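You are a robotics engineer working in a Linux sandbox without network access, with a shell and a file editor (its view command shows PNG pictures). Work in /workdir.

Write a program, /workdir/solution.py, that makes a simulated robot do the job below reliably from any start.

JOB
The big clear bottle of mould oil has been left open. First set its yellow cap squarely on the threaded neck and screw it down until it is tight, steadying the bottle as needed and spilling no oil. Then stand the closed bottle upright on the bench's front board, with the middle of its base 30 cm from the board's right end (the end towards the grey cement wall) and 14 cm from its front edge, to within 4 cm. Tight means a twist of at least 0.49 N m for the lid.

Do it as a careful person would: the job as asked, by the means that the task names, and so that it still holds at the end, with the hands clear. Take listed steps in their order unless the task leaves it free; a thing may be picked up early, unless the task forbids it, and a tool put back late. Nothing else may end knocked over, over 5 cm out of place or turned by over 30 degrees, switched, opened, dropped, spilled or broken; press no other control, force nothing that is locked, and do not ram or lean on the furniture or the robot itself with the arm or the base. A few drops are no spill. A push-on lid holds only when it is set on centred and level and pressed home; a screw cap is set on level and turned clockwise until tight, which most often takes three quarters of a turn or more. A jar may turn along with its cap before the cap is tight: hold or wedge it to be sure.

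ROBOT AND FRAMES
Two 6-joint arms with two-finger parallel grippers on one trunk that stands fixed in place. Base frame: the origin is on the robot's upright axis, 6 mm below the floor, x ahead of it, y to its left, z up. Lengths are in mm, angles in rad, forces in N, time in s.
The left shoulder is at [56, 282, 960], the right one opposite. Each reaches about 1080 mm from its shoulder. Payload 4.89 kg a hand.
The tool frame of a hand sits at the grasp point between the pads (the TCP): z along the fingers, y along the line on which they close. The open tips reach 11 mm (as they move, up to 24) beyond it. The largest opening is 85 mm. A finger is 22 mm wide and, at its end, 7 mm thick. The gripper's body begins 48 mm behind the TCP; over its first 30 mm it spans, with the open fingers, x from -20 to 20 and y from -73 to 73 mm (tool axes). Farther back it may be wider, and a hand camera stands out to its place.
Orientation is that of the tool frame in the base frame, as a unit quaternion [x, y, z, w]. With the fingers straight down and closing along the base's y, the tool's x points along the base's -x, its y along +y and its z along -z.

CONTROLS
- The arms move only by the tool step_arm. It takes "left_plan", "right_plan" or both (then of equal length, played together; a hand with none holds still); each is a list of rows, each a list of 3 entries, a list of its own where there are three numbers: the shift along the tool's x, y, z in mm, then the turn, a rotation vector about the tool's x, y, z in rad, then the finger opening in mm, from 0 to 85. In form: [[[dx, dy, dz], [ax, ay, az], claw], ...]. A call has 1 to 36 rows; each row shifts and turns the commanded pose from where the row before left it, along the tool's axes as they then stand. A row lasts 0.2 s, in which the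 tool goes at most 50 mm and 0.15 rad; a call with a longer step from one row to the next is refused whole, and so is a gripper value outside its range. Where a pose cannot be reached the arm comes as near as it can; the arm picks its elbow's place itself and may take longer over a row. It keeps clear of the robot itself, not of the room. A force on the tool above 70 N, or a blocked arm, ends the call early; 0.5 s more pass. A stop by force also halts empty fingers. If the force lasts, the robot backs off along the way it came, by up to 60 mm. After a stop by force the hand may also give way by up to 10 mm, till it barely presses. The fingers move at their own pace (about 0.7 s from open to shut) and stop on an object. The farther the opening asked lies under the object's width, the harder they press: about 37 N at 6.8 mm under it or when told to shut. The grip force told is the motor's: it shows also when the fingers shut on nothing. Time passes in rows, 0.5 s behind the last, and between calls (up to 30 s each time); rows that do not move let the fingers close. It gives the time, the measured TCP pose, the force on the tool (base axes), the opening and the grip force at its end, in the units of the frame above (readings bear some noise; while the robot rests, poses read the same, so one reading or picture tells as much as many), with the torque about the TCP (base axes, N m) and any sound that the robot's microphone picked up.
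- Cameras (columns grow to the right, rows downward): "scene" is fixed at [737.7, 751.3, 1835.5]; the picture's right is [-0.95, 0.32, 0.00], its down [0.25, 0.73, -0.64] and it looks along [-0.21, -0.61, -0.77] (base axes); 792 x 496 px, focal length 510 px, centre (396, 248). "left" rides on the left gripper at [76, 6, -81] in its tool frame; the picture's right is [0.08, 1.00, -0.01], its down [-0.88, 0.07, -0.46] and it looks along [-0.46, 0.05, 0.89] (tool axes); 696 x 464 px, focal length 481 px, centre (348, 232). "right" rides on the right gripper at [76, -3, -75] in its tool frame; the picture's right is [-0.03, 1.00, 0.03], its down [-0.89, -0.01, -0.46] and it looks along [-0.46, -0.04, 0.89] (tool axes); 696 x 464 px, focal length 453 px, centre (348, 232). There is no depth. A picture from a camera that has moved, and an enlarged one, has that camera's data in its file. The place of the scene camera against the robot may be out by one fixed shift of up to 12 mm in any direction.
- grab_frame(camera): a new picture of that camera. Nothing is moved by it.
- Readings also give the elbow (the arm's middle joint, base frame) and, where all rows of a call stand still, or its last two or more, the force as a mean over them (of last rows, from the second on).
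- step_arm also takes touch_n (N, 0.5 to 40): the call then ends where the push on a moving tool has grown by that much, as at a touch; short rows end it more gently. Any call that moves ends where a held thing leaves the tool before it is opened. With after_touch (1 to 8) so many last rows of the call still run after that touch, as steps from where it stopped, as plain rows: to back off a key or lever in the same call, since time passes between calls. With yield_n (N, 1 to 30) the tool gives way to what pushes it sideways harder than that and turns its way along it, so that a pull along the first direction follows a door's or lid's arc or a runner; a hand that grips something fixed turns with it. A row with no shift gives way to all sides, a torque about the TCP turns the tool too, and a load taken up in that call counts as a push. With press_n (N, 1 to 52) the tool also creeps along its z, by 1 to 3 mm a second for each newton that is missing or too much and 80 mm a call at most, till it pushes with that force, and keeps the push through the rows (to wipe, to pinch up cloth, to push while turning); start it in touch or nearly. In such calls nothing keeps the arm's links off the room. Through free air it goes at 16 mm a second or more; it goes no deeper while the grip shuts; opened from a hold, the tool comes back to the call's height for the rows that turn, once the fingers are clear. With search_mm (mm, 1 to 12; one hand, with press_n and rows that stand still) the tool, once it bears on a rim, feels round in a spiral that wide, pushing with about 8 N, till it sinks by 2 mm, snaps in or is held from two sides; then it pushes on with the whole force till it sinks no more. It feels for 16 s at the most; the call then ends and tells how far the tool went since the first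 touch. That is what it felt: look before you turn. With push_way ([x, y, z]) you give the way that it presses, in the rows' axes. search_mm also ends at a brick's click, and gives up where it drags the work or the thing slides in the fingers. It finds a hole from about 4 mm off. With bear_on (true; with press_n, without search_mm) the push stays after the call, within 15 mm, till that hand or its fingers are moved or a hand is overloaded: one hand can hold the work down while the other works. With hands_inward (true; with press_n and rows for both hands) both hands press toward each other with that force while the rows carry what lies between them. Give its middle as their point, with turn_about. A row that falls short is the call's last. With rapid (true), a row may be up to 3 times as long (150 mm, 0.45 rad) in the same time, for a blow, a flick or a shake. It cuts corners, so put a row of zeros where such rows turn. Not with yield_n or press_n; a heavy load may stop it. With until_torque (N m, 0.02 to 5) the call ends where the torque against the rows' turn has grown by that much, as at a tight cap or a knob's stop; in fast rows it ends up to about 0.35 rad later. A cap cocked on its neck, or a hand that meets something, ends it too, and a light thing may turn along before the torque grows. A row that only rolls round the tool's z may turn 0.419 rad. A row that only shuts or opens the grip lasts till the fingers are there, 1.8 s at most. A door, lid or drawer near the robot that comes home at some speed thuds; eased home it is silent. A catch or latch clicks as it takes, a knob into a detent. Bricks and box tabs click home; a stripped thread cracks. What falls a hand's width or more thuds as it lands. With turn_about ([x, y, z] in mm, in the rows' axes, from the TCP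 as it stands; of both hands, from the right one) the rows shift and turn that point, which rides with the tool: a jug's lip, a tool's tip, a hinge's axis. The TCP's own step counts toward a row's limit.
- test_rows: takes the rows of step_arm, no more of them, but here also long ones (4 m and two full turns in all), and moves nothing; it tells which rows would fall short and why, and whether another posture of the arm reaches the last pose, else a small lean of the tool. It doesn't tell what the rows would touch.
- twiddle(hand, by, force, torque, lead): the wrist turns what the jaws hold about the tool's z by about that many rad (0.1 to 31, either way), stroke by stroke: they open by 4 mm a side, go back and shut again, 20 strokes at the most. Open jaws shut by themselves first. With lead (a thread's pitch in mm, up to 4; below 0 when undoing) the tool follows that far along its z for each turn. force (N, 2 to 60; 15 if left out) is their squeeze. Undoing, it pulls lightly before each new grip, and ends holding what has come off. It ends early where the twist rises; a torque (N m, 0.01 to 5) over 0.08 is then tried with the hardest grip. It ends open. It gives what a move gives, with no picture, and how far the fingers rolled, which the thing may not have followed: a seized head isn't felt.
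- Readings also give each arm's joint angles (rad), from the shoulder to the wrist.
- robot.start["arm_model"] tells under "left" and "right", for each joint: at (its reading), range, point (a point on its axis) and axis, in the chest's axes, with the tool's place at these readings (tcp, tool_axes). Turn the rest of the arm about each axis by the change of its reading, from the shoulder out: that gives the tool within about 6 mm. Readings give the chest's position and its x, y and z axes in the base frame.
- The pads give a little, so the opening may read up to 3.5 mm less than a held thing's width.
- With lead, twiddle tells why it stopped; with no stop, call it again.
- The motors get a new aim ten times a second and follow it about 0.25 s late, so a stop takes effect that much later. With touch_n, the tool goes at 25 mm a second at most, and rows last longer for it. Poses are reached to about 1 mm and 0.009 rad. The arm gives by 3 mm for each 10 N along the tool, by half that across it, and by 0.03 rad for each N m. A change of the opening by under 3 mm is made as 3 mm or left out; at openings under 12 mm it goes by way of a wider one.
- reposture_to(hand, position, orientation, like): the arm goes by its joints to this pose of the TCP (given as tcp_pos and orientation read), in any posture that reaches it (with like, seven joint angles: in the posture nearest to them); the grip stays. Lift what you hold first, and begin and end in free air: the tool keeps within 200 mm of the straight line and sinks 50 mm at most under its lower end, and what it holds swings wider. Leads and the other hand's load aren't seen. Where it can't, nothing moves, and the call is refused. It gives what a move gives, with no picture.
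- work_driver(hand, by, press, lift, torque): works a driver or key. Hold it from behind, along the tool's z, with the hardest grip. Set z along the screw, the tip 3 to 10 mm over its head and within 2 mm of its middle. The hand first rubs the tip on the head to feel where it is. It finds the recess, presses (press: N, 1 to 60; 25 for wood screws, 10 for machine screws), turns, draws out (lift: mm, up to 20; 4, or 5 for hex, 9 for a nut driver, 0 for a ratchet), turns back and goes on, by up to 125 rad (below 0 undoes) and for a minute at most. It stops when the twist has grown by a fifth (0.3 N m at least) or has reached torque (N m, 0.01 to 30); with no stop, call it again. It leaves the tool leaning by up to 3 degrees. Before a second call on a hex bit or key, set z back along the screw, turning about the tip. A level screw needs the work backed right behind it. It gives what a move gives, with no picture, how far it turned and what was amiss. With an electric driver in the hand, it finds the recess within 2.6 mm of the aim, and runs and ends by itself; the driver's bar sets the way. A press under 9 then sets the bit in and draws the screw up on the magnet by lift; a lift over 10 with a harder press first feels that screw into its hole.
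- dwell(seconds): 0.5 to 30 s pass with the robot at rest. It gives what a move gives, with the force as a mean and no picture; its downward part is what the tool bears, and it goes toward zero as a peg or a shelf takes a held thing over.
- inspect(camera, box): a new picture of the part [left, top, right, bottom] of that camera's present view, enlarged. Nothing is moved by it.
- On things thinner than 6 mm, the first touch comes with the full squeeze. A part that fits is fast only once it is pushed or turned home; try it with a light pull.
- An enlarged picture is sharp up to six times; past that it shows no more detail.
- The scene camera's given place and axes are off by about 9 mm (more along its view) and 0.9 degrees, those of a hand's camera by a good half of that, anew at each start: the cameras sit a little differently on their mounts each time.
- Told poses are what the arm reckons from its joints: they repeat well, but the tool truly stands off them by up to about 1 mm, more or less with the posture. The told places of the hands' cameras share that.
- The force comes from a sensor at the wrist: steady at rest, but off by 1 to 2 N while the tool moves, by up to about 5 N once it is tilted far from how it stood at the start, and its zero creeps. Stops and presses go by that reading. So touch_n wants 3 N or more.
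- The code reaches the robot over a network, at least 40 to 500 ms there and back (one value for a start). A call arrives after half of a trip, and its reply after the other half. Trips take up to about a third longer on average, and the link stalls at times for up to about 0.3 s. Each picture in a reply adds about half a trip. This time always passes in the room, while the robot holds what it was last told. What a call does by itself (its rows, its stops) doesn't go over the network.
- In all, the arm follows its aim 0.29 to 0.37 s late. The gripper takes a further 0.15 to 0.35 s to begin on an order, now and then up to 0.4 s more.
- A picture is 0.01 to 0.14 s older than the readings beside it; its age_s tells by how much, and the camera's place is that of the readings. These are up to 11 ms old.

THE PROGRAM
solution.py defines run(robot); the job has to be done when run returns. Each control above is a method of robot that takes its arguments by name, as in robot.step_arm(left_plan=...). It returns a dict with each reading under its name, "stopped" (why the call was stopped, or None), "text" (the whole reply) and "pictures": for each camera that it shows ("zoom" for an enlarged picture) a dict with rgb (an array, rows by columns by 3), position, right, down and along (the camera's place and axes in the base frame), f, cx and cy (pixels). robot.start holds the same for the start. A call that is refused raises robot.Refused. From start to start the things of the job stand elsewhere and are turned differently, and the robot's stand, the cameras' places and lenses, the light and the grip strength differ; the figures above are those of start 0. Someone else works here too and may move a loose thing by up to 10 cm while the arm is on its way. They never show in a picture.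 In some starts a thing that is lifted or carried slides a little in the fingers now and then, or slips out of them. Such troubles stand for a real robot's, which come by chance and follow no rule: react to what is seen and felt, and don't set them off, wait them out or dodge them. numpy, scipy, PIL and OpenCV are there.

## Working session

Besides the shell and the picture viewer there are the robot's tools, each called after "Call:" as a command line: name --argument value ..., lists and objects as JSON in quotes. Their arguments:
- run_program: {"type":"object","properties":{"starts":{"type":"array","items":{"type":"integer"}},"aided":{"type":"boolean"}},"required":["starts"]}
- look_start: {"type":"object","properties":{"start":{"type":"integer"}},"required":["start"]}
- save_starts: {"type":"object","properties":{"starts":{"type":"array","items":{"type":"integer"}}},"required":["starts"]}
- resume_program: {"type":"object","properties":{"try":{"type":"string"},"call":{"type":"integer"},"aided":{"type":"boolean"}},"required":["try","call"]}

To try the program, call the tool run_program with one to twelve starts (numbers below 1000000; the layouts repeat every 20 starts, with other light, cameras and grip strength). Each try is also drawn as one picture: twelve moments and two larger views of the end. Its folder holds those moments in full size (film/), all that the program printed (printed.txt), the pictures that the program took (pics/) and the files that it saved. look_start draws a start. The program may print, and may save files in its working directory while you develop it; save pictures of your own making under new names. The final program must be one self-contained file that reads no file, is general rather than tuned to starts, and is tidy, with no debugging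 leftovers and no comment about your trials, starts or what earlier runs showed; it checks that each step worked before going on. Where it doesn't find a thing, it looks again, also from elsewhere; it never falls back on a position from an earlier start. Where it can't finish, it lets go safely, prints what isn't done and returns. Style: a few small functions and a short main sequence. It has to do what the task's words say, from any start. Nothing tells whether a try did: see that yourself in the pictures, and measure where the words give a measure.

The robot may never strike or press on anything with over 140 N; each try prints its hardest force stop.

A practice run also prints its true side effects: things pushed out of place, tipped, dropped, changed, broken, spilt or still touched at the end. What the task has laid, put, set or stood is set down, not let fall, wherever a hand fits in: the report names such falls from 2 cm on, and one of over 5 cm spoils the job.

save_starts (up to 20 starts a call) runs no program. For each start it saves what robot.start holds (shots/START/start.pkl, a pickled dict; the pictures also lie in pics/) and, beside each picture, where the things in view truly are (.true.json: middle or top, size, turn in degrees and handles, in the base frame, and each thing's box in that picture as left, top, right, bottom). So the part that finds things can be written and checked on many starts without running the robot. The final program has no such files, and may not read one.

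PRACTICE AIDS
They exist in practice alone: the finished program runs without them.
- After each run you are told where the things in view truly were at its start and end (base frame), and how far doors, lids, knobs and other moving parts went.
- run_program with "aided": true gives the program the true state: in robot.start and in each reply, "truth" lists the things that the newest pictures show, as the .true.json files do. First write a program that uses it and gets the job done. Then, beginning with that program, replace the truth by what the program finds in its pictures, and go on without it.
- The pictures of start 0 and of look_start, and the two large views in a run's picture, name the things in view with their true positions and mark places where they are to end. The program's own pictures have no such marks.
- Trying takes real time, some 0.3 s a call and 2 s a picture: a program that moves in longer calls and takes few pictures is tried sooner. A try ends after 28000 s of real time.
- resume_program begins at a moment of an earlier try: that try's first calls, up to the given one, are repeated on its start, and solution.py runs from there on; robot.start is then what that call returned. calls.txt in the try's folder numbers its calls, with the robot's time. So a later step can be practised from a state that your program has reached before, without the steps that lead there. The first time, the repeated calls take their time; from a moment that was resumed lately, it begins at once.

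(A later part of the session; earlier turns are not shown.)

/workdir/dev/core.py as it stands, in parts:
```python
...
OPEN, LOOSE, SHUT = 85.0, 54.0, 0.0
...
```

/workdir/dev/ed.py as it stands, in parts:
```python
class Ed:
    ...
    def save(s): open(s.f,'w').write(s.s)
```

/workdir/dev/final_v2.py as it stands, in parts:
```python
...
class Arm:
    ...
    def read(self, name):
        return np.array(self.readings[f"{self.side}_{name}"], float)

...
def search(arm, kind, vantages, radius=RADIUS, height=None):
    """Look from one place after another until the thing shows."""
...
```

```bash
cd /workdir && cat dev/core.py | sed -n 400,800p
```

```text
                break
            sights.append(fitted(sight))
            thing.pos = sights[0].pos
        if len(sights) == len(stations) and arm.calibrate(thing, sights, height):
            return
        find_again(arm, thing)
    raise Trouble("the pictures do not agree on where things are")


def find_bottle(arm):
    places = (560, 500), (480, 650), (620, 300), (450, 400), (560, 50)
    arm.go(at_height(arm.pos, 1350))
    bottle = search(arm, "ring", [at_height(place, 1350) for place in places])
    bottle = search(arm, "ring", bottle.pos + [(-50, 0, 170), (-110, 100, 220), (-110, -100, 220)])
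    survey(arm, bottle, 85)
    return bottle


def board_height(bottle):
    return bottle.pos[2] - RING_TO_BASE * bottle.radius


def find_board(arm, bottle):
    for place in (490, -540), (400, -500), (580, -580), (480, -380):
        arm.travel(at_height(place, board_height(bottle) + 450), down())
        board = spot_board(arm.look(), board_height(bottle))
        if board:
            return board
    raise Trouble("the board's right front corner was not found")


def find_cap(arm, bottle, board):
    """Look along the board from above the bottle's height."""
    for back, y in product((100, 200, 0), (100, 350, 600, -200, 750)):
        arm.travel(at_height(board.lane(y) - back * board.axes[0], arm.clear), down())
        cap = spot(arm.look(), "cap", bottle.radius, board_height(bottle) + 10)
        if cap and apart(cap.pos, board.lane(cap.pos[1])) < 320:
            return cap
    raise Trouble("the cap was not found on the board")


# ---------------------------------------------------------------- the cap

def move_cap(arm, point, before, place, after):
    """Pinch the cap at a point with the hand turned as `before`; set it down with the hand as `after`."""
    arm.travel(point - 90 * before.apply(UP), before)
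    arm.go(point - 14 * before.apply(UP), pace=4, touch_n=5)
    if arm.grip(SHUT):
        arm.go(arm.pos + 30 * UP, pace=10)
        arm.travel(place + 55 * UP - 14 * after.apply(UP), after)
    let_go(arm)
    arm.go(arm.pos + 60 * UP, pace=15)


def ready_cap(arm, bottle, board):
    """Find the cap and see to it that it lies open side down, with room for the hand around it.

    A cap beside the bottle is fetched with the hand slanted away from the bottle. One that lies the wrong
    way is tipped over, a quarter turn at a time.
    """
    for _ in range(8):
        cap = find_cap(arm, bottle, board)
        if cap.pos[1] > bottle.pos[1] - 60:
            carry(arm, bottle, board.lane(0))
        x, y, _ = cap.pos - bottle.pos
        place = board.lane(bottle.pos[1] + np.copysign(360, y))
        if np.hypot(x, y) < ROOM:
            slant = down(np.copysign(np.clip(np.arctan2(abs(y), x), 1.57, 2.4), y), 0.96)
            note("FETCH") #D
            move_cap(arm, cap.pos + 7 * UP, slant, place, slant)
            continue
        find_again(arm, cap)
        cap = fitted(cap)
        if abs(cap.axis[2]) < 0.6:
            note("LYING", cap.axis) #D
            move_cap(arm, cap.pos - 2 * UP, down(np.arctan(cap.axis[1] / cap.axis[0])), place, down(0, 0.79))
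        elif upturned(cap):
            note("UPTURNED") #D
            move_cap(arm, cap.pos + 7 * UP, down(0, -0.7), place, down(0, 0.79))
        else:
            return cap
    raise Trouble("the cap could not be laid open side down")


def pick_cap(arm, cap):
    """Feel for the board beside the cap, and grip the cap as deeply as that allows."""
    survey(arm, cap, 55)
    arm.grip(LOOSE)
    if not arm.go(cap.pos + 25 * UP, pace=4, touch_n=4):
        arm.go(cap.pos - 10 * UP, pace=1.5, touch_n=4)
    felt = arm.pos[2] - TIPS + SPAN["cap"][1] * cap.radius
    arm.go(at_height(cap.pos, arm.pos[2] + 3))
    sight = best_of([refined(arm.look(), cap)])
    return sight and apart(sight.pos, cap.pos) < 4 and arm.calibrate(cap, [sight], felt) and arm.grip(SHUT)


def bring_cap(arm, bottle, board):
    """Carry the cap above the bottle, well in from the front edge and as low as the wrist's clearance allows."""
    low, middle, high = arm.pos[2] + 25, arm.pos[2] + 110, arm.clear
    side = np.sign(arm.pos[1] - bottle.pos[1])
    far, near = (board.lane(bottle.pos[1] + side * gap, 185) for gap in (290, 170))
    for place, z in (arm.pos, low), (far, low), (far, middle), (near, middle), (near, high), (bottle.pos, high):
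        if arm.holding:
            arm.go(at_height(place, z), pace=20)


def cap_in_hand(arm, view, cap):
    """The held cap as the view shows it, also when it has slid in the fingers."""
    cap = replace(cap, radius=HELD_OUTLINE * cap.radius)
    level = max((refined(view, replace(cap, pos=arm.pos - depth * UP)) for depth in range(-5, 35, 6)),
                key=lambda thing: thing.score)
    leaning = refined(view, level, tilts=2)
    note("lean", np.degrees(leaning.axis[:2]).round(1), round(leaning.score, 2), round(level.score, 2), (level.pos - arm.pos).round(1)) #D
    return best_of([leaning if norm(leaning.axis[:2]) > 0.06 and leaning.score > level.score + 0.08 else level])


def seat_cap(arm, bottle, cap):
    """Lower the cap with a light touch until it slips over the neck instead of meeting the rim."""
    for nudge in [(0, 0), (0, 0), *WAYS[::45] * 0.8, *WAYS[22::45] * 1.4]:
        arm.travel(bottle.pos + HOVER * UP, down())
        if not arm.holding:
            break
        find_again(arm, bottle)
        held = cap_in_hand(arm, bottle.view, cap)
        if not held:
            break
        lip = arm.rot.inv().apply(held.pos + SPAN["cap"][0] * held.radius * held.axis - arm.pos)
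        level = Rotation.from_rotvec(np.cross(held.axis, UP)) * down()
        mouth = bottle.pos + [*nudge, RING_TO_MOUTH * bottle.radius]
        for gap, pace in (12, 5), (3, 2), (-18, 1):
            if arm.go(mouth + gap * UP - level.apply(lip), level, pace, touch_n=3):
                break
            note("hover", (arm.pos + arm.rot.apply(lip) - mouth).round(1)) #D
        note("SEAT", np.round(nudge, 1), "lip", lip.round(1), "at", (arm.pos + arm.rot.apply(lip) - mouth).round(1)) #D
        if arm.holding and arm.pos[2] + arm.rot.apply(lip)[2] < mouth[2] - 6:
            arm.turn(arm.roll + 2.9, 0.15, press_n=8, until_torque=0.3, turn_about=lip.tolist())
            return True
        arm.go(arm.pos + 10 * UP, pace=2)
    return False


def grip_top(arm, bottle):
    """With the open hand above or around the bottle's top, grip it."""
    upright = down(np.arctan2(*-arm.rot.apply([1, 0, 0])[1::-1]))
    return not arm.go(bottle.pos + HOLD * UP, upright, pace=5, touch_n=5) and arm.grip(SHUT)


def retake_cap(arm, bottle):
    """Lift the cap off the neck, if it has slipped out of the fingers onto it."""
    arm.grip(OPEN)
    arm.travel(bottle.pos + HOVER * UP, down())
    view = arm.look()
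    cap, ring = (spot(view, kind, bottle.radius, bottle.pos[2] + rise) for kind, rise in (("cap", 22), ("ring", 0)))
    if cap and not ring and not arm.go(fitted(cap).pos + 10 * UP, pace=4, touch_n=4) and arm.grip(SHUT):
        arm.go(arm.pos + 25 * UP, pace=2)


def run_down(arm, bottle):
    """Turn the seated cap on until it sinks no more; the free bottle then turns along."""
    for _ in range(4):
        arm.go(arm.pos + 2 * UP)
        arm.grip(LOOSE)
        arm.turn(arm.roll - 2.8, 0.3)
        if not grip_top(arm, bottle):
            break
        height = arm.pos[2]
        if arm.turn(5.7, 0.18, press_n=8, until_torque=0.3) or arm.pos[2] > height - 1.5:
            break
    arm.go(arm.pos + 2 * UP)
    arm.grip(OPEN)
    bottle.kind = "closed"
    find_again(arm, bottle)
    note("PROUD", round(fitted(bottle).pos[2] - bottle.pos[2], 1)) #D
    if fitted(bottle).pos[2] > bottle.pos[2] + 7:
        raise Trouble("the cap did not run down its thread")


def fit_cap(arm, bottle, board):
    """Set the cap squarely on the neck; where that fails, start over from the board."""
    for _ in range(5):
        cap = ready_cap(arm, bottle, board)
        if pick_cap(arm, cap):
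            bring_cap(arm, bottle, board)
            with suppress(Trouble):
                if seat_cap(arm, bottle, cap):
                    return
            if not arm.holding:
                retake_cap(arm, bottle)
        note("RETRY CAP") #D
        if arm.holding:
            arm.travel(board.lane(cap.pos[1]) + 60 * UP, down())
        let_go(arm)
    raise Trouble("the cap could not be set on the neck")


# ---------------------------------------------------------------- the bottle

def let_go(arm):
    """Lower what the hand holds until it rests, or raise fingers that are shut on nothing; then open."""
    if arm.holding:
        arm.go(arm.pos - 400 * UP, pace=1, touch_n=4)
    elif arm.read("grip_width") < 10:
        arm.go(arm.pos + 20 * UP, pace=4)
    arm.grip(OPEN)


def haul(arm, target, unloaded):
    """Lift the gripped bottle just clear of the board and move it on for as long as its weight is felt."""
    start = arm.pos + 16 * UP
    for point in np.linspace(start, at_height(target, start[2]), int(apart(start, target) / 45) + 2):
        stopped = arm.go(point, pace=5, touch_n=6)
        note("load", unloaded - arm.read("ft_force")[2]) #D
        if stopped or unloaded - arm.read("ft_force")[2] < 1.5:
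            break


def carry(arm, bottle, target):
    """Stand the bottle at the target, with a fresh grip whenever it has slid."""
    for _ in range(20):
        find_again(arm, bottle)
        if apart(bottle.pos, target) < 10:
            return
        unloaded = arm.read("ft_force")[2]
        if grip_top(arm, bottle):
            haul(arm, target, unloaded)
        let_go(arm)
        bottle.pos = at_height(arm.pos, bottle.pos[2])
    raise Trouble("the bottle could not be carried")


def twist_tight(arm):
    """Turn the gripped cap in small steps until it resists with the full twist."""
    for _ in range(45):
        if arm.read("ft_torque")[2] > TIGHT or arm.roll < -2.7:
            break
        arm.turn(0.05, 0.02)
    note("TWIST", arm.read("ft_torque")[2]) #D
    return arm.read("ft_torque")[2] > TIGHT


def tighten(turner, holder, bottle):
    """Twist the cap tight while the other hand holds the bottle's shoulder."""
    sideways = down(0.79, -1.22)
    way = sideways.apply(UP)
    for _ in range(4):
        find_again(turner, bottle)
        turner.go(turner.pos, down(-0.6))
        if not grip_top(turner, bottle):
            continue
        shoulder = bottle.pos - 15 * UP - 6 * way
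        holder.travel(shoulder - 130 * way, sideways)
        steady = not holder.go(shoulder, pace=5, touch_n=8) and holder.grip(SHUT)
        tight = steady and twist_tight(turner)
        holder.grip(OPEN)
        holder.go(shoulder - 130 * way)
        let_go(turner)
        if tight:
            return
    raise Trouble("the cap did not get tight")


def park(arm):
    arm.travel(np.array([430, 430 if arm.side == "left" else -430, 1280]), down())


def run(robot):
    robot = Spy(robot) #D
    readings = dict(robot.start)
    left, right = Arm(robot, "left", readings), Arm(robot, "right", readings)
    undone = "the cap is not tight and the bottle is not at its place"
    try:
        park(right)
        bottle = find_bottle(left)
        left.clear = right.clear = bottle.pos[2] + HOVER
        board = find_board(right, bottle)
        fit_cap(left, bottle, board)
        run_down(left, bottle)
        carry(left, bottle, board.lane(0))
        tighten(left, right, bottle)
        undone = "the bottle is not at its place"
        park(left)
        find_again(right, bottle)
        survey(right, bottle, 85, bottle.pos[2])
        carry(right, bottle, find_board(right, bottle).goal)
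        park(right)
        print("The cap is tight and the bottle stands at its place.")
    except (Trouble, robot.Refused) as trouble:
        print(f"Not done: {undone}, because {trouble}.")
        for arm in right, left:
            let_go(arm)
            arm.go(arm.pos - 80 * arm.rot.apply(UP), arm.rot, pace=5, touch_n=15)
```

```bash
cd /workdir && ls; ls -d */025* */026* 2>/dev/null | head -30; cat dev/build.py; cat dev/x_drop.py; cat dev/rec.sh; cat dev/lg.sh; cat dev/sm.py
```

```text
dev
pics
runs
shots
solution.py
start0
runs/025_start2010
runs/025_start2011
runs/025_start2012
runs/025_start2013
runs/025_start2014
runs/025_start2015
runs/025_start2016
runs/025_start2017
runs/025_start2018
runs/025_start2019
runs/026_start3000
runs/026_start3001
runs/026_start3002
runs/026_start3003
runs/026_start3004
runs/026_start3005
runs/026_start3006
runs/026_start3007
runs/026_start3008
runs/026_start3009
import sys
s=open('/workdir/dev/core.py').read()
if 'debug' in sys.argv: s+=open('/workdir/dev/spy.py').read()
else: s=''.join(l for l in s.splitlines(True) if not l.rstrip().endswith('#D'))
for a in sys.argv[1:]:
    if a.endswith('.py'): s+='\n'+open(a).read()
compile(s,'solution.py','exec')
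open('/workdir/solution.py','w').write(s)
_bring = bring_cap
_state = {"n": 0}
def bring_cap(arm, bottle, board):
    _state["n"] += 1
    if _state["n"] > 1:
        return _bring(arm, bottle, board)
    rng = np.random.default_rng(int(abs(arm.mount.sum()) * 1e6))
    B = {(658,486):"mould",(592,595):"neck",(689,474):"mould2",(633,377):"high",(718,483):"high",(530,510):"high",(724,431):"side",(676,410):"mould3",(652,428):"high"}
    mode = B[min(B, key=lambda b: apart(np.array(b), bottle.pos))]
    low = arm.pos[2] + 25
    arm.go(at_height(arm.pos, low + 85))
    if mode in ("neck", "hover"):
        _bring(arm, bottle, board)
        arm.go(bottle.pos + [rng.uniform(-3, 3), rng.uniform(-3, 3), 50 if mode == "neck" else 90])
    elif mode == "left":
        arm.travel(at_height(board.lane(bottle.pos[1] + 170), arm.clear))
        arm.go(at_height(arm.pos, low + 20))
    elif mode == "side":
        arm.go(at_height(board.lane(bottle.pos[1] - 110), low + 40), down(-1.57, 1.3))
        arm.go(arm.pos - 70 * UP, pace=2, touch_n=4)
    elif mode[:5] == "mould":
        arm.go(at_height(board.lane(bottle.pos[1] - 290) + {"mould": 190, "mould2": 135, "mould3": 235}[mode] * board.axes[0], low + 60))
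    elif mode == "high":
        arm.go(at_height(board.lane(bottle.pos[1] - 170), low + 85)); arm.go(arm.pos + 90 * UP, down(0, 0.3))
    else:
        arm.go(at_height(board.lane(bottle.pos[1] - 175), low + 85), down(0, 0.7))
    arm.grip(OPEN); arm.step([STILL] * 8)
    arm.go(at_height(arm.pos, arm.clear)); arm.go(arm.pos, down()); arm.grip(SHUT)
    note("DEVDROP", mode); print(mode)
def run_down(arm, bottle):
    raise Trouble("TEST OK: seated")
#!/bin/bash
for d in /workdir/runs/$1_start*; do echo -n "${d##*_}: "; sed -n '/DEVDROP\|left the tool/,$p' $d/log.txt | grep -o "lid \[[^]]*\] y[^ ]* t[0-9]*\|FETCH\|LYING\|UPTURNED\|HOLLOW [0-9.]*\|SEAT\|RETRY\|left the tool\|heard: [a-z]*\|out of reach" | sed 's/ y[^ ]*//; s/\.0\]/]/; s/lid //' | uniq | tr '\n' ' '; echo; done
#!/bin/bash
sed 's/stopped in row/stop/; s/the force on the tool changed.*/touch/; s/ (left hand)//; s/rig \[[^]]*\] y[^ ]* tNone \[[^]]*\]//; s/fro \[.*//; s/camer=//; s/step_ //; s/np.float64//; s/array//g; s/\.0\b//g; s/the torque against.*/torque/' /workdir/runs/$1/log.txt | cut -c1-${2:-170}
import sys,re,glob,numpy as np
for d in sorted(glob.glob(f'/workdir/runs/{sys.argv[1]}_start*'),key=lambda d:int(d.split('start')[1])):
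    L=open(d+'/log.txt').read().split('\n');T='\n'.join(L)
    o=d.split('start')[1]+': '
    o+='seat '+','.join(l.split()[-1].strip('[]') or l.split()[-2] for l in L if 'SEAT' in l)
    lips=[np.array(re.search(r'lip \[(.*?)\]',l)[1].split(),float) for l in L if 'SEAT' in l]
    if lips: o+=f' lip {lips[-1]}'
    o+=' tw '+','.join(l.split()[-1] for l in L if 'TWIST' in l)
    ld=[float(l.split()[-1]) for l in L if '# load' in l]
    if ld: o+=f' load {np.median(ld):.1f} low {[round(x,1) for x in ld if x<1.9]}'
    for k in ('RETRY','FETCH','LYING','UPTURNED','left the tool','heard','out of reach'):
        if k in T: o+=f' {k}x{T.count(k)}'
    B=re.findall(r'oil \[(.*?)\] y\S+ t(\S+) \[(.*?)\]',T);C=re.findall(r'lid \[(.*?)\] y\S+ t(\S+)',T);R=re.findall(r'rig \[(.*?)\] y(\S+) tNone \[(.*?),',T)
    f=lambda s:np.array(s.split(','),float)
    if B and R:
        a=np.radians(float(R[0][1])+90);k=float(R[0][2])/400;u=np.array([np.cos(a),np.sin(a)]);v=np.array([-u[1],u[0]])
        g=f(R[0][0])[:2]+u*140*(1-k)+v*(300-270*k)
        o+=f' goalerr {np.linalg.norm(f(B[-1][0])[:2]-g):.0f} maxtilt {max(int(b[1]) for b in B)}'
        if C: o+=f' lid {C[-1]}'
    o+=' | '+open(d+'/printed.txt').read().strip().split('because')[-1][:22 if 'is tight and' in open(d+'/printed.txt').read() else 70]
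    print(o)
```

```bash
cd /workdir && ls runs/025_start2019; sed -n 1,400p runs/025_start2019/calls.txt | cut -c1-170 | sed -n 45,90p; cat dev/spy.py; cat dev/looks.py
```

```text
calls.txt
film
film.png
pics
printed.txt
solution.py
45 105.3 s step_arm
46 108.2 s step_arm
47 110.4 s step_arm
48 113.4 s step_arm
49 115.6 s step_arm
50 115.8 s grab_frame
51 119.3 s step_arm
52 124.0 s step_arm
53 125.7 s step_arm
54 125.8 s grab_frame
55 133.6 s step_arm
56 137.4 s step_arm
57 142.6 s step_arm
58 144.8 s step_arm
59 147.2 s step_arm
60 150.0 s step_arm
61 153.8 s step_arm
62 159.2 s step_arm
63 159.4 s grab_frame
64 167.0 s step_arm
65 171.0 s step_arm
66 176.2 s step_arm
67 178.6 s step_arm
68 181.0 s step_arm
69 183.8 s step_arm
70 187.6 s step_arm
71 193.0 s step_arm
72 193.2 s grab_frame
73 200.8 s step_arm
74 204.8 s step_arm
75 210.0 s step_arm
76 212.2 s step_arm
77 214.4 s step_arm
78 217.2 s step_arm
79 221.0 s step_arm
80 226.4 s step_arm
81 226.6 s grab_frame
82 234.7 s step_arm
83 238.5 s step_arm
84 243.7 s step_arm
85 246.1 s step_arm
86 248.3 s step_arm
87 251.1 s step_arm
88 254.9 s step_arm
89 260.3 s step_arm
90 260.5 s grab_frame


np.set_printoptions(precision=2, suppress=True, linewidth=250)
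def note(*a):
    with open("log.txt", "a") as f: print("   #", *a, file=f)
class Spy:
    def __init__(s, robot):
        s.r = robot; s.start = robot.start; s.Refused = robot.Refused; s.n = 0
    def __getattr__(s, name):
        def call(**k):
            r = getattr(s.r, name)(**k); s.n += 1
            o = f"{s.n} {name[:5]}"
            for h in ("left", "right"):
                if h + "_plan" in k or k.get("hand") == h:
                    R = Rotation.from_quat(r[h + "_orientation"]); p = k.get(h + "_plan", [[0, 0, 0]])
                    o += f" {h[0]} t{r['clock']} n{len(p)} {r[h+'_tcp_pos']} z{R.apply(UP)[:2].round(2)} q{r[h+'_joint angles'][-1]:.2f} F{r[h+'_ft_force']} T{r[h+'_ft_torque'][2]} w{r[h+'_grip_width']}/{r[h+'_finger_force']}"
            o += " " + " ".join(f"{a[:5]}={b}" for a, b in k.items() if not a.endswith("plan") and a != "turn_about")
            o += " " + " | ".join(l[:110] for l in r["text"].split("\n") if any(w in l for w in ("stopped", "heard", "reach")))
            if name == "grab_frame":
                o += " ".join(f"{t['name'][:3]} {t.get('centre', t.get('top'))} y{t['yaw']} t{t.get('tilt')} {t.get('foot_top_z', t['size'])}" for t in r.get("truth", []))
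            with open("log.txt", "a") as f: print(o.replace(".0,", ",").replace(", ", ","), file=f)
            return r
        return call
import glob,json,sys,re
for d in sorted(glob.glob(f'/workdir/runs/{sys.argv[1]}_*')):
    P=[p for p in sorted(glob.glob(d+'/pics/*.json')) if '/000_' not in p]
    o=[]
    for p in P[7:]:
        j=json.load(open(p));x,y,z=j['position']
        o.append(f"{'R' if 'right' in p else ''}{y:.0f}{'v' if z<1130 else ''}")
    print(d[-4:],len(P),' '.join(o))
```

```bash
cd /workdir && cp solution.py dev/final_v2.py && cat > solution.py <<'E'
def run(robot):
    s = robot.start
    print({k: s[k] for k in s if k.startswith("left_")})
    r = robot.grab_frame(camera="left")
    print([ (t['name'], t.get('centre'), t.get('tilt')) for t in r.get("truth", [])])
E
```

```text
(no output)
```

Call:
resume_program --try "025_start2019" --call 58 --aided true

```text
start 2019: the program ran to its end; ended at 145 s after 1 calls; force stops 0; side effects: oil bottle/cap is still touched; picture: runs/027_start2019/film.png
truly, at the start (base frame, mm): oil bottle middle [541.0, 522.0, 924.0], turned -65.0 degrees; right of the front board top [697.0, -368.0, 774.0], turned -85.0 degrees
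truly, at the end (base frame, mm): oil bottle middle [541.0, 522.0, 924.0], turned -65.0 degrees; right of the front board top [697.0, -368.0, 774.0], turned -85.0 degrees; lid middle [618.0, 352.0, 794.0], turned -90.0 degrees; front cornice mould middle [833.0, 289.0, 790.0], turned -85.0 degrees; back cornice mould middle [989.0, 303.0, 790.0], turned -85.0 degrees
{'left_tcp_pos': [618.3, 346.0, 797.9], 'left_orientation': [0.627, 0.626, 0.329, -0.326], 'left_ft_force': [-2.0, -1.4, 0.5], 'left_mean force': [-2.11, -1.43, 0.42], 'left_ft_torque': [0.06, -0.12, -0.21], 'left_grip_width': 20.8, 'left_finger_force': 36.5, 'left_joint angles': [0.237, 0.71, 0.0, 1.792, 2.182, 2.498, -1.171], 'left_elbow': [328.0, 347.9, 1282.1]}
[('oil bottle', [541.0, 522.0, 924.0], 0), ('right of the front board', None, None), ('lid', [618.0, 352.0, 794.0], 91), ('front cornice mould', [833.0, 289.0, 790.0], 0), ('back cornice mould', [989.0, 303.0, 790.0], 0)]
```

```bash
cd /workdir && cp dev/final_v2.py solution.py; ls dev; grep -n "grip_width" runs/0{10,15,18,20,21,22,23,24}_*/solution.py | awk -F: '{print substr($1,6,3), $3, $4}' | sort -u; python3 - <<'E'
import glob,re
for f in sorted(glob.glob('runs/*/log.txt')):
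    L=open(f).read().split('\n')
    h=[(i,l) for i,l in enumerate(L) if (m:=re.search(r' w([\d.]+)/([\d.]+)',l)) and 3<float(m[1])<32]
    if h: print(f,len(h),[re.search(r' w([\d.]+)/([\d.]+)',l)[0]+'@'+l.split()[0] for i,l in h][:8])
E
```

```text
S.pkl
a.png
b.png
build.py
core.py
core_v1.py
data.py
ed.py
final_v1.py
final_v2.py
lg.sh
lib0.py
looks.py
m_left.png
m_right.png
m_scene.png
mont.py
rec.sh
replay.py
sm.py
spy.py
t1.py
t10.py
t11.py
t12.py
t13.py
t2.py
t3.py
t4.py
t5.py
t6.py
t7.py
t8.py
t9.py
vis.py
x_drop.py
x_move.py
010         print(s.n, t, h, r['clock'], r[h + '_tcp_pos'], r[h + '_orientation'], 'F', r[h + '_ft_force'], 'T', r[h + '_ft_torque'], 'w', r[h + '_grip_width'], r[h + '_finger_force'], 'q', r[h+'_joint angles'], r['stopped']) 
010         s.claw = {h  (85. if robot.start[h+'_grip_width']>80 else 0.) for h in ('left', 'right')}
015                     o += f" {h[0]} t{r['clock']} n{len(p)} {r[h+'_tcp_pos']} z{R.apply(UP)[ 2].round(2)} q{r[h+'_joint angles'][-1]
015         return self.claw == SHUT and self.read("grip_width") > 15 
018                     o += f" {h[0]} t{r['clock']} n{len(p)} {r[h+'_tcp_pos']} z{R.apply(UP)[ 2].round(2)} q{r[h+'_joint angles'][-1]
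018         return self.claw == SHUT and self.read("grip_width") > 28 
020                     o += f" {h[0]} t{r['clock']} n{len(p)} {r[h+'_tcp_pos']} z{R.apply(UP)[ 2].round(2)} q{r[h+'_joint angles'][-1]
020         return self.claw == SHUT and self.read("grip_width") > 28 
021                     o += f" {h[0]} t{r['clock']} n{len(p)} {r[h+'_tcp_pos']} z{R.apply(UP)[ 2].round(2)} q{r[h+'_joint angles'][-1]
021         return self.claw == SHUT and self.read("grip_width") > 28 
022         return self.claw == SHUT and self.read("grip_width") > 28 
023                     o += f" {h[0]} t{r['clock']} n{len(p)} {r[h+'_tcp_pos']} z{R.apply(UP)[ 2].round(2)} q{r[h+'_joint angles'][-1]
023         return self.claw == SHUT and self.read("grip_width") > 28 
024                     o += f" {h[0]} t{r['clock']} n{len(p)} {r[h+'_tcp_pos']} z{R.apply(UP)[ 2].round(2)} q{r[h+'_joint angles'][-1]
024         return self.claw == SHUT and self.read("grip_width") > 28 
024     elif arm.read("grip_width") < 10 
runs/015_start36/log.txt 1 [' w19.7/2.2@37']
runs/015_start38/log.txt 1 [' w11.2/33.1@124']
runs/015_start41/log.txt 1 [' w23.9/1.6@39']
runs/016_start49/log.txt 1 [' w14.0/30.8@75']
runs/016_start50/log.txt 1 [' w11.2/2.0@40']
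runs/016_start51/log.txt 1 [' w26.5/2.1@37']
runs/016_start54/log.txt 1 [' w18.0/2.3@39']
runs/017_start41/log.txt 1 [' w21.1/1.8@44']
runs/023_start1011/log.txt 1 [' w26.9/1.3@42']
runs/024_start1004/log.txt 1 [' w25.5/1.5@40']
```

```bash
cd /workdir && python3 - <<'E'
import glob,re,numpy as np
v=[]
for f in sorted(glob.glob('runs/0[12]*/log.txt')):
    for l in open(f):
        if (m:=re.search(r' w([\d.]+)/([\d.]+)',l)) and 28<float(m[1])<50:
            v.append((float(m[2]),float(m[1]),f,l[:130]))
v.sort()
print(len(v), np.percentile([a[0] for a in v],[0,1,5,50,100]))
for a in v[:25]: print(a)
E
sed -n 120,135p runs/015_start38/log.txt | cut -c1-150; grep -n -B4 -A4 "w11.2/33" runs/015_start38/log.txt | cut -c1-200;  grep -n -B3 -A3 "w14.0/30" runs/016_start49/log.txt | cut -c1-200
```

```text
4302 [25.4 26.8 27.7 34.6 45.2]
(25.4, 39.6, 'runs/016_start47/log.txt', '41 step_ l t114.5 n23 [578.5,395.4,1182.8] z[-0.   -0.01] q-0.22 F[0,0,-1.0] T0.01 w39.6/25.4  \n')
(25.7, 39.2, 'runs/016_start47/log.txt', '48 step_ l t137.5 n4 [557.1,562.1,1091.5] z[0. 0.] q-2.90 F[-0.3,1,3.6] T0.03 w39.2/25.7  \n')
(25.7, 39.6, 'runs/016_start50/log.txt', '150 step_ r t402.1 n11 [666.2,-59.1,1117.2] z[-0. -0.] q0.34 F[0.4,0.5,-3.4] T-0.01 w39.6/25.7  \n')
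(25.8, 39.2, 'runs/016_start47/log.txt', '45 step_ l t126.9 n8 [556.9,562.8,1107.6] z[0. 0.] q-0.54 F[-0.1,0.9,-1.1] T0.0 w39.2/25.8 touch=3 \n')
(25.9, 39.6, 'runs/016_start50/log.txt', '156 step_ r t421.6 n36 [670.8,-354.9,1101.6] z[-0.    0.01] q-0.13 F[0,0.1,-1.3] T0.0 w39.6/25.9 touch=4 stopped in row 19 (right ')
(26.1, 39.6, 'runs/016_start50/log.txt', '152 step_ r t408.1 n11 [668.8,-177.8,1117.8] z[ 0.   -0.01] q0.17 F[0.3,0.4,-3.1] T-0.01 w39.6/26.1  \n')
(26.2, 39.2, 'runs/016_start47/log.txt', '44 step_ l t124.3 n17 [556.4,562.8,1115.9] z[-0.   -0.01] q-0.54 F[-0.1,-0.3,-0.2] T0.02 w39.2/26.2 touch=3 \n')
(26.2, 39.6, 'runs/016_start50/log.txt', '79 step_ l t204.3 n4 [649,493.8,1098.7] z[-0. -0.] q-2.90 F[-0.4,0.5,3.0] T0.02 w39.6/26.2  \n')
(26.2, 40.0, 'runs/016_start50/log.txt', '66 step_ l t162.6 n23 [663.5,324,1184.4] z[-0.  0.] q-0.06 F[-0.4,0.2,-0.6] T-0.02 w40.0/26.2  \n')
(26.3, 39.2, 'runs/016_start47/log.txt', '42 step_ l t118.6 n16 [556.1,562.3,1183.4] z[0.   0.01] q-0.54 F[-0.1,0,-1.2] T-0.01 w39.2/26.3  \n')
(26.3, 39.2, 'runs/016_start47/log.txt', '47 step_ l t135.8 n19 [557.1,562.1,1091.5] z[0. 0.] q-2.90 F[-0.6,0.3,7.1] T0.07 w39.2/26.3 press=8 until=0.3 \n')
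(26.3, 39.6, 'runs/016_start50/log.txt', '151 step_ r t405.1 n11 [667.3,-119,1116.9] z[-0.  0.] q0.25 F[0.5,0.3,-2.5] T-0.01 w39.6/26.3  \n')
(26.3, 39.6, 'runs/016_start50/log.txt', '154 step_ r t414.1 n11 [669.9,-297,1117.1] z[ 0. -0.] q-0.03 F[0.4,0,-3.1] T0.0 w39.6/26.3  \n')
(26.3, 39.6, 'runs/016_start50/log.txt', '91 step_ l t243.3 n3 [649.2,494.1,1101.3] z[0. 0.] q-0.35 F[0,0.1,0.6] T0.02 w39.6/26.3  \n')
(26.3, 39.7, 'runs/014_start30/log.txt', '99 step_ l t284.5 n6 [659.2,1.6,1101.0] z[0. 0.] q-0.74 F[1.8,2.9,-0.2] T0.87 w39.7/26.3  \n')
(26.3, 40.0, 'runs/016_start50/log.txt', '121 step_ l t325.1 n6 [666.1,-0.2,1100.6] z[0.01 0.  ] q-0.59 F[3.4,1.3,-0.3] T0.84 w40.0/26.3  \n')
(26.3, 40.0, 'runs/016_start50/log.txt', '84 step_ l t222.7 n35 [648.8,493.7,1100.6] z[0. 0.] q-2.90 F[-1,0.1,8.8] T0.19 w40.0/26.3 press=8 until=0.3 \n')
(26.4, 39.6, 'runs/016_start50/log.txt', '148 step_ r t396.9 n3 [665.7,-0.5,1101.3] z[-0.    0.01] q0.41 F[0.4,-0.3,0.5] T-0.02 w39.6/26.4  \n')
(26.4, 39.6, 'runs/016_start50/log.txt', '155 step_ r t417.1 n11 [670.6,-354.7,1117.7] z[ 0. -0.] q-0.12 F[0.2,0.3,-3.7] T-0.01 w39.6/26.4  \n')
(26.4, 39.6, 'runs/016_start50/log.txt', '78 step_ l t202.7 n35 [649,493.8,1098.7] z[-0. -0.] q-2.90 F[-0.7,0.1,6.6] T0.13 w39.6/26.4 press=8 until=0.3 \n')
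(26.4, 39.6, 'runs/016_start50/log.txt', '94 step_ l t251.3 n11 [653.7,370.7,1118.1] z[ 0. -0.] q-0.14 F[-1,0.7,-3.2] T0.01 w39.6/26.4  \n')
(26.4, 40.0, 'runs/016_start50/log.txt', '38 step_ l t90.3 n6 [634.5,193.8,841.6] z[0.   0.01] q0.15 F[-0.4,-0.5,-0.3] T-0.01 w40.0/26.4  \n')
(26.4, 40.0, 'runs/016_start50/log.txt', '39 step_ l t93.1 n10 [633.6,194.5,925.6] z[ 0. -0.] q0.16 F[-0.1,0.4,-0.8] T-0.01 w40.0/26.4  \n')
(26.5, 39.6, 'runs/016_start50/log.txt', '101 step_ l t274.2 n36 [666.1,-0.5,1101.2] z[0. 0.] q0.42 F[-0.6,0.1,-1.5] T0.02 w39.6/26.5 touch=4 stopped in row 20 (left hand):')
(26.5, 39.6, 'runs/016_start50/log.txt', '149 step_ r t398.9 n6 [666.2,-0.8,1116.9] z[ 0.   -0.01] q0.42 F[0.2,-0.3,-3.4] T-0.01 w39.6/26.5  \n')
85 step_ r t246.8 n3 [622.3,-4.9,1047.2] z[0.67 0.66] q-0.18 F[-1.5,-1.7,5.9] T0.22 w66.4/31.2  
86 step_ l t248.8 n6 [627.8,-1.3,1085.2] z[-0. -0.] q-0.19 F[0.8,0.2,-0.8] T0.32 w39.6/33.4  
87 step_ l t250.9 n6 [627.7,-1.3,1085.2] z[-0. -0.] q-0.24 F[1.3,0.4,-0.5] T0.4 w39.6/32.7  
88 step_ l t252.9 n6 [627.7,-1.2,1085.2] z[-0. -0.] q-0.28 F[1.6,-0.3,-0.5] T0.49 w39.6/32.7  
89 step_ l t255.0 n6 [627.7,-1.3,1085.2] z[-0. -0.] q-0.33 F[0.8,-0.5,-0.9] T0.61 w39.6/33.2  
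90 step_ l t257.0 n6 [627.7,-1.4,1085.1] z[0. 0.] q-0.38 F[0.1,-1.2,-0.9] T0.64 w39.6/32.9  
91 step_ l t259.0 n6 [627.5,-1.5,1085.1] z[0. 0.] q-0.43 F[-0.1,-0.9,-0.8] T0.74 w39.6/32.8  
92 step_ l t261.1 n6 [627.4,-1.6,1085.1] z[0. 0.] q-0.47 F[0.8,-1.1,-0.7] T0.84 w39.6/32.7  
   # TWIST 0.84
93 step_ r t264.2 n3 [621.4,-4.8,1049.9] z[0.69 0.64] q-0.17 F[0.1,-0.2,-2.6] T0.1 w84.8/0.1  
94 step_ r t266.6 n8 [540.2,-93.3,1083.3] z[0.65 0.68] q-0.30 F[0.8,0,-2.0] T0.14 w84.8/0.2  
95 step_ l t268.0 n36 [627.5,-1.4,1085.1] z[0. 0.] q-0.50 F[0.4,-0.4,0.0] T0.01 w39.6/33.3 touch=4 stopped in row 4 (left hand): the force on the tool
96 step_ l t270.3 n3 [627.4,-1.5,1085.1] z[0. 0.] q-0.50 F[0.4,-0.3,-0.9] T0.01 w85.3/0.2  
97 step_ l t272.5 n7 [626.8,-0.9,1175.3] z[ 0. -0.] q-0.47 F[-0.3,-0.1,-1.1] T0.02 w85.3/0.0  
98 step_ l t277.8 n22 [429.3,430,1278.8] z[ 0.   -0.01] q-0.40 F[0.2,-0.9,-0.8] T-0.01 w85.3/0.0  
99 step_ r t280.0 n7 [540.2,-92.8,1166.6] z[0.66 0.67] q-0.27 F[0.3,-0.2,-2.7] T0.11 w84.8/0.0  
168-122 step_ r t341.0 n6 [627.6,0.3,1099.2] z[0.   0.01] q0.45 F[0.9,-0.9,-3.6] T0.0 w39.2/33.0  
169-   # load 4.1
170-123 step_ r t344.2 n12 [637.1,-66,1100.5] z[-0. -0.] q0.35 F[0.8,-0.4,-3.5] T0.0 w39.2/32.4  
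171-   # load 4.0
172:124 step_ r t347.5 n12 [647.4,-131.7,1109.8] z[ 0.01 -0.01] q0.26 F[0.4,0.9,16.7] T0.01 w11.2/33.1  
173-   # load -16.2
174-125 step_ r t351.1 n3 [647.5,-132.1,1110.9] z[ 0.01 -0.01] q0.26 F[0.7,-0.9,0.1] T-0.02 w85.3/0.1  
175-126 step_ r t353.2 n6 [647.4,-132.1,1156.8] z[0.   0.01] q0.26 F[0.6,-0.2,-0.4] T-0.01 w85.3/0.1  
176-127 step_ r t354.8 n4 [647.5,-132.1,1166.2] z[0.   0.01] q0.25 F[0.7,-0.8,-0.5] T0.01 w85.3/0.0  
100-73 step_ l t208.9 n3 [714.3,483.1,1081.0] z[-0. -0.] q-0.30 F[0.7,0.5,0.4] T0.0 w39.4/38.9  
101-74 step_ l t211.0 n6 [714.4,482.8,1096.1] z[-0. -0.] q-0.30 F[0.6,0.5,-3.5] T0.0 w39.4/39.2  
102-   # load 3.1
103:75 step_ l t214.4 n12 [710.4,414.3,1105.7] z[ 0.01 -0.01] q-0.20 F[0.5,0.9,15.1] T0.03 w14.0/30.8  
104-   # load -15.5
105-76 step_ l t218.3 n3 [710.1,414,1109.0] z[ 0.   -0.01] q-0.20 F[0.3,0.4,-0.4] T0.0 w84.6/0.1  
106-77 step_ l t220.4 n6 [710.4,414,1150.8] z[-0.    0.02] q-0.19 F[0.3,0.2,-0.6] T0.0 w84.6/0.1  
```

```bash
cd /workdir && cat dev/ed.py && python3 - <<'E'
import sys; sys.path.insert(0,'dev')
from ed import Ed
e=Ed()
e('''        return self.claw == SHUT and self.read("grip_width") > 28''','''        return self.claw == SHUT and self.read("grip_width") > 16 and self.read("finger_force") > 10''')
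e.save()
E
python3 dev/build.py debug
```

```text
class Ed:
    def __init__(s,f='/workdir/dev/core.py'): s.f=f; s.s=open(f).read()
    def __call__(s,a,b):
        assert s.s.count(a)==1,(s.s.count(a),a); s.s=s.s.replace(a,b)
    def between(s,a,b,new):
        i=s.s.index(a); j=s.s.index(b,i+1) if b else len(s.s); s.s=s.s[:i]+new+s.s[j:]
    def save(s): open(s.f,'w').write(s.s)
```

Call:
resume_program --try "025_start2019" --call 53 --aided true

```text
start 2019: the program ran to its end; ended at 645 s after 184 calls; force stops 0; side effects: none; picture: runs/028_start2019/film.png
truly, at the start (base frame, mm): oil bottle middle [541.0, 522.0, 924.0], turned -65.0 degrees; right of the front board top [697.0, -368.0, 774.0], turned -85.0 degrees
truly, at the end (base frame, mm): oil bottle middle [697.0, -330.0, 924.0], turned -78.0 degrees; right of the front board top [697.0, -368.0, 774.0], turned -85.0 degrees; lid middle [697.0, -330.0, 1067.0], turned 140.0 degrees
The cap is tight and the bottle stands at its place.
```

```bash
cd /workdir && python3 dev/sm.py 028; grep -o "lid \[[^]]*\] y[^ ]* t[0-9]*\|FETCH\|LYING\|UPTURNED\|HOLLOW [0-9.]*\|SEAT.*\|RETRY\|left the tool\|heard: [a-z]*\|out of reach" runs/028_start2019/log.txt | uniq | tr '\n' ';' | cut -c1-1500
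```

```text
2019: seat -10.9 lip [ 0.4  0.1 23.3] tw 0.82 load 3.3 low [] FETCHx1 LYINGx1 out of reachx1 goalerr 3 maxtilt 0 lid ('697,-330,1067.0', '0') | The cap is tight and t
lid [616,352,794.0] y-90.0 t90;FETCH;lid [631,153,794.0] y-91.0 t90;LYING;out of reach;lid [663,155,784.0] y-123.0 t0;HOLLOW 1.01;lid [663,155,784.0] y-123.0 t0;lid [541,521,1147.0] y-124.0 t0;SEAT [0 0] lip [ 0.4  0.1 23.3] at [  0.5  -0.1 -10.9];lid [542,522,1067.0] y166.0 t0;lid [646,-1,1067.0] y166.0 t0;lid [646,0,1067.0] y140.0 t0;lid [653,-38,1067.0] y140.0 t0;lid [697,-330,1067.0] y140.0 t0;
```

Call:
run_program --starts '[3000,3006,2014,3002,2019,3007,3008,3005]' --aided true

```text
start 3000: the program ran to its end; ended at 395 s after 153 calls; force stops 0; side effects: none; picture: runs/029_start3000/film.png
truly, at the start (base frame, mm): oil bottle middle [658.0, 486.0, 954.0], turned -85.0 degrees; right of the front board top [666.0, -445.0, 806.0], turned -88.0 degrees
truly, at the end (base frame, mm): oil bottle middle [666.0, -412.0, 954.0], turned -143.0 degrees; right of the front board top [666.0, -445.0, 806.0], turned -88.0 degrees; lid middle [666.0, -412.0, 1095.0], turned 170.0 degrees
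The cap is tight and the bottle stands at its place.

start 3006: the program ran to its end; ended at 431 s after 164 calls; force stops 0; side effects: none; picture: runs/029_start3006/film.png
truly, at the start (base frame, mm): oil bottle middle [662.0, 469.0, 926.0], turned -117.0 degrees; right of the front board top [676.0, -361.0, 785.0], turned -87.0 degrees
truly, at the end (base frame, mm): oil bottle middle [678.0, -324.0, 926.0], turned 153.0 degrees; right of the front board top [676.0, -361.0, 785.0], turned -87.0 degrees; lid middle [678.0, -324.0, 1061.0], turned 180.0 degrees
The cap is tight and the bottle stands at its place.

start 2014: the program ran to its end; ended at 405 s after 152 calls; force stops 0; side effects: none; picture: runs/029_start2014/film.png
truly, at the start (base frame, mm): oil bottle middle [661.0, 452.0, 967.0], turned 121.0 degrees; right of the front board top [573.0, -462.0, 822.0], turned -94.0 degrees
truly, at the end (base frame, mm): oil bottle middle [574.0, -430.0, 967.0], turned 112.0 degrees; right of the front board top [573.0, -462.0, 822.0], turned -94.0 degrees; lid middle [574.0, -430.0, 1105.0], turned 156.0 degrees
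The cap is tight and the bottle stands at its place.

start 3002: the program ran to its end; ended at 422 s after 144 calls; force stops 0; side effects: none; picture: runs/029_start3002/film.png
truly, at the start (base frame, mm): oil bottle middle [598.0, 549.0, 939.0], turned -64.0 degrees; right of the front board top [680.0, -407.0, 793.0], turned -89.0 degrees
truly, at the end (base frame, mm): oil bottle middle [677.0, -372.0, 939.0], turned 12.0 degrees; right of the front board top [680.0, -407.0, 793.0], turned -89.0 degrees; lid middle [677.0, -372.0, 1079.0], turned -178.0 degrees
The cap is tight and the bottle stands at its place.

start 2019: the program ran to its end; ended at 498 s after 188 calls; force stops 0; side effects: none; picture: runs/029_start2019/film.png
truly, at the start (base frame, mm): oil bottle middle [541.0, 522.0, 924.0], turned -65.0 degrees; right of the front board top [697.0, -368.0, 774.0], turned -85.0 degrees
truly, at the end (base frame, mm): oil bottle middle [697.0, -334.0, 924.0], turned -82.0 degrees; right of the front board top [697.0, -368.0, 774.0], turned -85.0 degrees; lid middle [697.0, -334.0, 1067.0], turned -178.0 degrees
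The cap is tight and the bottle stands at its place.

start 3007: the program ran to its end; ended at 451 s after 158 calls; force stops 0; side effects: none; picture: runs/029_start3007/film.png
truly, at the start (base frame, mm): oil bottle middle [557.0, 563.0, 943.0], turned 122.0 degrees; right of the front board top [658.0, -344.0, 791.0], turned -84.0 degrees
truly, at the end (base frame, mm): oil bottle middle [652.0, -311.0, 943.0], turned 146.0 degrees; right of the front board top [658.0, -344.0, 791.0], turned -84.0 degrees; lid middle [652.0, -311.0, 1088.0], turned -170.0 degrees
The cap is tight and the bottle stands at its place.

start 3008: the program ran to its end; ended at 442 s after 150 calls; force stops 0; side effects: none; picture: runs/029_start3008/film.png
truly, at the start (base frame, mm): oil bottle middle [633.0, 377.0, 962.0], turned 69.0 degrees; right of the front board top [662.0, -479.0, 809.0], turned -90.0 degrees
truly, at the end (base frame, mm): oil bottle middle [663.0, -444.0, 962.0], turned 40.0 degrees; right of the front board top [662.0, -479.0, 809.0], turned -90.0 degrees; lid middle [663.0, -444.0, 1108.0], turned 163.0 degrees
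The cap is tight and the bottle stands at its place.

start 3005: the program ran to its end; ended at 432 s after 161 calls; force stops 0; side effects: none; picture: runs/029_start3005/film.png
truly, at the start (base frame, mm): oil bottle middle [652.0, 428.0, 937.0], turned -119.0 degrees; right of the front board top [587.0, -511.0, 792.0], turned -96.0 degrees
truly, at the end (base frame, mm): oil bottle middle [593.0, -472.0, 937.0], turned -170.0 degrees; right of the front board top [587.0, -511.0, 792.0], turned -96.0 degrees; lid middle [593.0, -472.0, 1076.0], turned 152.0 degrees
The cap is tight and the bottle stands at its place.
```

```bash
cd /workdir && python3 dev/sm.py 029; for s in 3006 2014 3002 2019; do echo == $s; grep "SEAT\|lean\|calib" runs/029_start$s/log.txt | cut -c1-170; done; grep -B3 -A6 "out of reach" runs/028_start2019/log.txt | cut -c1-220
```

```text
2014: seat -10.5 lip [-0.2  0.1 23.7] tw 0.83 load 2.3 low [1.8, 1.8, 1.8, 1.3, 1.6, 1.8] goalerr 8 maxtilt 0 lid ('574,-430,1105.0', '0') | The cap is tight and t
2019: seat -10.9 lip [ 0.3 -0.3 20.9] tw 0.81 load 3.3 low [] RETRYx1 left the toolx1 goalerr 2 maxtilt 0 lid ('697,-334,1067.0', '0') | The cap is tight and t
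3000: seat 1.6,-11. lip [-0.   0.3 23.6] tw 0.83 load 3.1 low [] goalerr 3 maxtilt 0 lid ('666,-412,1095.0', '0') | The cap is tight and t
3002: seat -9.7 lip [ 0.1  0.2 23.1] tw 0.84 load 3.2 low [1.7] goalerr 6 maxtilt 0 lid ('677,-372,1079.0', '0') | The cap is tight and t
3005: seat -10.7 lip [ 0.9 -0.2 36.7] tw 0.81 load 2.5 low [-11.3, 0.4, 1.7, 1.6, 1.8] left the toolx1 goalerr 10 maxtilt 0 lid ('593,-472,1076.0', '0') | The cap is tight and t
3006: seat -11.2 lip [-0.1  0.1 23.5] tw 0.84 load 3.0 low [0.7] left the toolx1 goalerr 1 maxtilt 0 lid ('678,-324,1061.0', '0') | The cap is tight and t
3007: seat 0.8,-10.8 lip [ 0.2  0.3 37.4] tw 0.84 load 3.4 low [] goalerr 4 maxtilt 0 lid ('652,-311,1088.0', '0') | The cap is tight and t
3008: seat -10.9 lip [-0.   0.1 23.7] tw 0.85 load 3.5 low [] goalerr 5 maxtilt 0 lid ('663,-444,1108.0', '0') | The cap is tight and t
== 3006
   # calib [-1.5 -1.8  0.  -0.9  3.4 -4.5] [ 662.3  469.2 1055.8   18.7] [0.22 0.22 0.23 0.27]
   # calib [-1.2 -2.   0.  -1.4  4.2 -4.7] [656.9 182.3 801.   18.8] [0.22 0.22 0.24 0.26 0.25 0.34 0.24 0.27]
   # calib [-0.7 -2.   5.8 -0.1  4.5 -6.6] [656.9 182.2 794.1  18.9] [0.19 0.24 0.24 0.26 0.25 0.34 0.27 0.28 0.44]
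   # lean [-0.3 -0.3] 0.86 0.83 [  0.3   0.1 -14.3]
   # SEAT [0 0] lip [-0.1  0.1 23.5] at [ -0.4   0.2 -11.2]
   # calib [-3.9  6.3 14.7  2.7 -2.  -1.6] [ 643.9   -0.9 1047.6   18.4] [0.37 0.31 0.24 0.37]
== 2014
   # calib [ 1.5 -0.2 -0.   3.1  1.4  0.1] [ 660.9  452.4 1088.3   19.4] [0.17 0.2  0.19 0.25]
   # calib [ 0.6 -0.9  0.   1.2  0.2 -0.7] [605.5  99.5 831.   19.2] [0.27 0.23 0.27 0.29 0.32 0.3  0.35 0.53]
   # calib [ 1.6 -0.9 -2.7  0.7  1.1  0.1] [605.5  99.6 831.6  19.5] [0.28 0.23 0.24 0.24 0.32 0.39 0.46 0.54 0.54]
   # lean [0.5 0.8] 0.97 0.95 [  0.2   0.1 -14.3]
   # SEAT [0 0] lip [-0.2  0.1 23.7] at [ -1.    0.7 -10.5]
   # calib [-5.8  1.4 12.6 -1.3 -5.8 -1.6] [ 571.5    1.3 1091.2   18.7] [0.53 0.33 0.22 0.37]
== 3002
   # calib [-2.6 -1.4 -0.   3.  -1.6  3. ] [ 597.5  548.9 1063.2   19.7] [0.15 0.19 0.16 0.2 ]
   # calib [-3.  -1.  -0.   6.7 -0.7 -2.3] [672.7 148.2 802.1  19.8] [0.19 0.23 0.18 0.21 0.23 0.32 0.25 0.33]
   # calib [-3.8 -1.   1.3  7.3 -1.3 -3.1] [672.8 148.2 802.6  19.5] [0.19 0.22 0.19 0.27 0.22 0.37 0.33 0.35 0.38]
   # lean [ 0.5 -0.7] 0.93 0.92 [ -0.    0.3 -13.6]
   # SEAT [0 0] lip [ 0.1  0.2 23.1] at [-0.9  0.5 -9.7]
   # calib [-0.8  2.   0.7 -0.7  1.4  0.4] [ 658.1   -1.5 1064.1   18.8] [0.41 0.39 0.24 0.42]
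== 2019
   # calib [ 2.4 -4.7  0.  -0.9 -0.6 -0.7] [ 541.   521.5 1050.1   19.9] [0.14 0.17 0.19 0.16]
   # calib [ 2.  -4.8 -0.  -0.8 -0.4 -1.6] [656.  160.7 781.6  19.9] [0.16 0.18 0.18 0.16 0.23 0.31 0.27 0.37]
   # calib [ 2.8 -5.  -3.3 -3.   0.2  1.3] [656.  160.8 783.2  20.2] [0.18 0.16 0.23 0.18 0.25 0.41 0.38 0.36 0.37]
   # calib [ 2.8 -5.  -3.3 -2.6  0.3  0.6] [684.6 230.3 782.9  20.2] [0.18 0.17 0.21 0.17 0.25 0.42 0.39 0.35 0.39 0.22 0.32 0.31 0.36]
   # calib [ 2.8 -5.  -3.3 -2.8  0.4  0.8] [684.6 230.4 782.8  20.2] [0.19 0.17 0.22 0.17 0.25 0.42 0.38 0.36 0.38 0.23 0.33 0.35 0.35 0.37]
   # lean [-0.7 -1.2] 0.92 0.86 [ -0.3  -0.1 -11.1]
   # SEAT [0 0] lip [ 0.3 -0.3 20.9] at [ -0.2  -0.1 -10.9]
   # calib [ 1.9  0.9  1.4  1.5 -0.   2.1] [ 643.    -1.1 1051.8   19.8] [0.3  0.33 0.26 0.41]
45 step_ l t261.8 n36 [640.7,161.1,804.2] z[-0.71 -0.  ] q0.11 F[-0.5,-0.4,-1.2] T-0.02 w39.2/36.6 touch=4 stopped in row 35 (left hand): the force on the tool changed by as much as was asked; the commanded pose now l
46 step_ l t264.0 n3 [640.7,161.1,804.1] z[-0.71 -0.  ] q0.11 F[-0.6,-0.2,-1.5] T0.01 w85.2/0.2  
47 step_ l t266.8 n10 [639.8,161.8,863.7] z[-0.71 -0.  ] q0.11 F[-0.4,-0.1,-1.8] T0.0 w85.2/0.2  
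48 step_ l t269.6 n15 [637.2,161.3,1125.6] z[-0.7  0. ] q0.12 F[-0.3,0.2,-1.8] T0.03 w85.2/0.0  left hand out of reach,approached as far as the arm can: row 10 (row 10: joint 3 at its end (1 is at the shou
49 step_ l t272.8 n12 [538,90.5,1160.4] z[ 0.   -0.01] q0.37 F[0.4,0.4,0.1] T0.0 w85.2/0.1  
50 grab_ camer=left oil [541,522,924.0] y-65.0 t0 [774,1074.0] rig [697,-368,774.0] y-85.0 tNone [392,235.0] lid [663,155,784.0] y-123.0 t0 [774,795.0]
   # cands [('cap', array([662.4, 154.5, 782. ]), '', np.float64(0.9))]
51 step_ l t276.1 n9 [662.5,154.6,1159.8] z[-0.    0.01] q0.21 F[-0.1,-0.3,-0.4] T0.01 w85.2/0.0  
52 step_ l t279.7 n14 [663.8,154.2,891.8] z[ 0. -0.] q0.21 F[0,0,0.2] T0.02 w85.2/0.1  
53 grab_ camer=left oil [541,522,924.0] y-65.0 t0 [774,1074.0] rig [697,-368,774.0] y-85.0 tNone [392,235.0] lid [663,155,784.0] y-123.0 t0 [774,795.0] fro [833,289,790.0] y-85.0 t0 [774,805.0] bac [989,303,790.0] y-85.0
```

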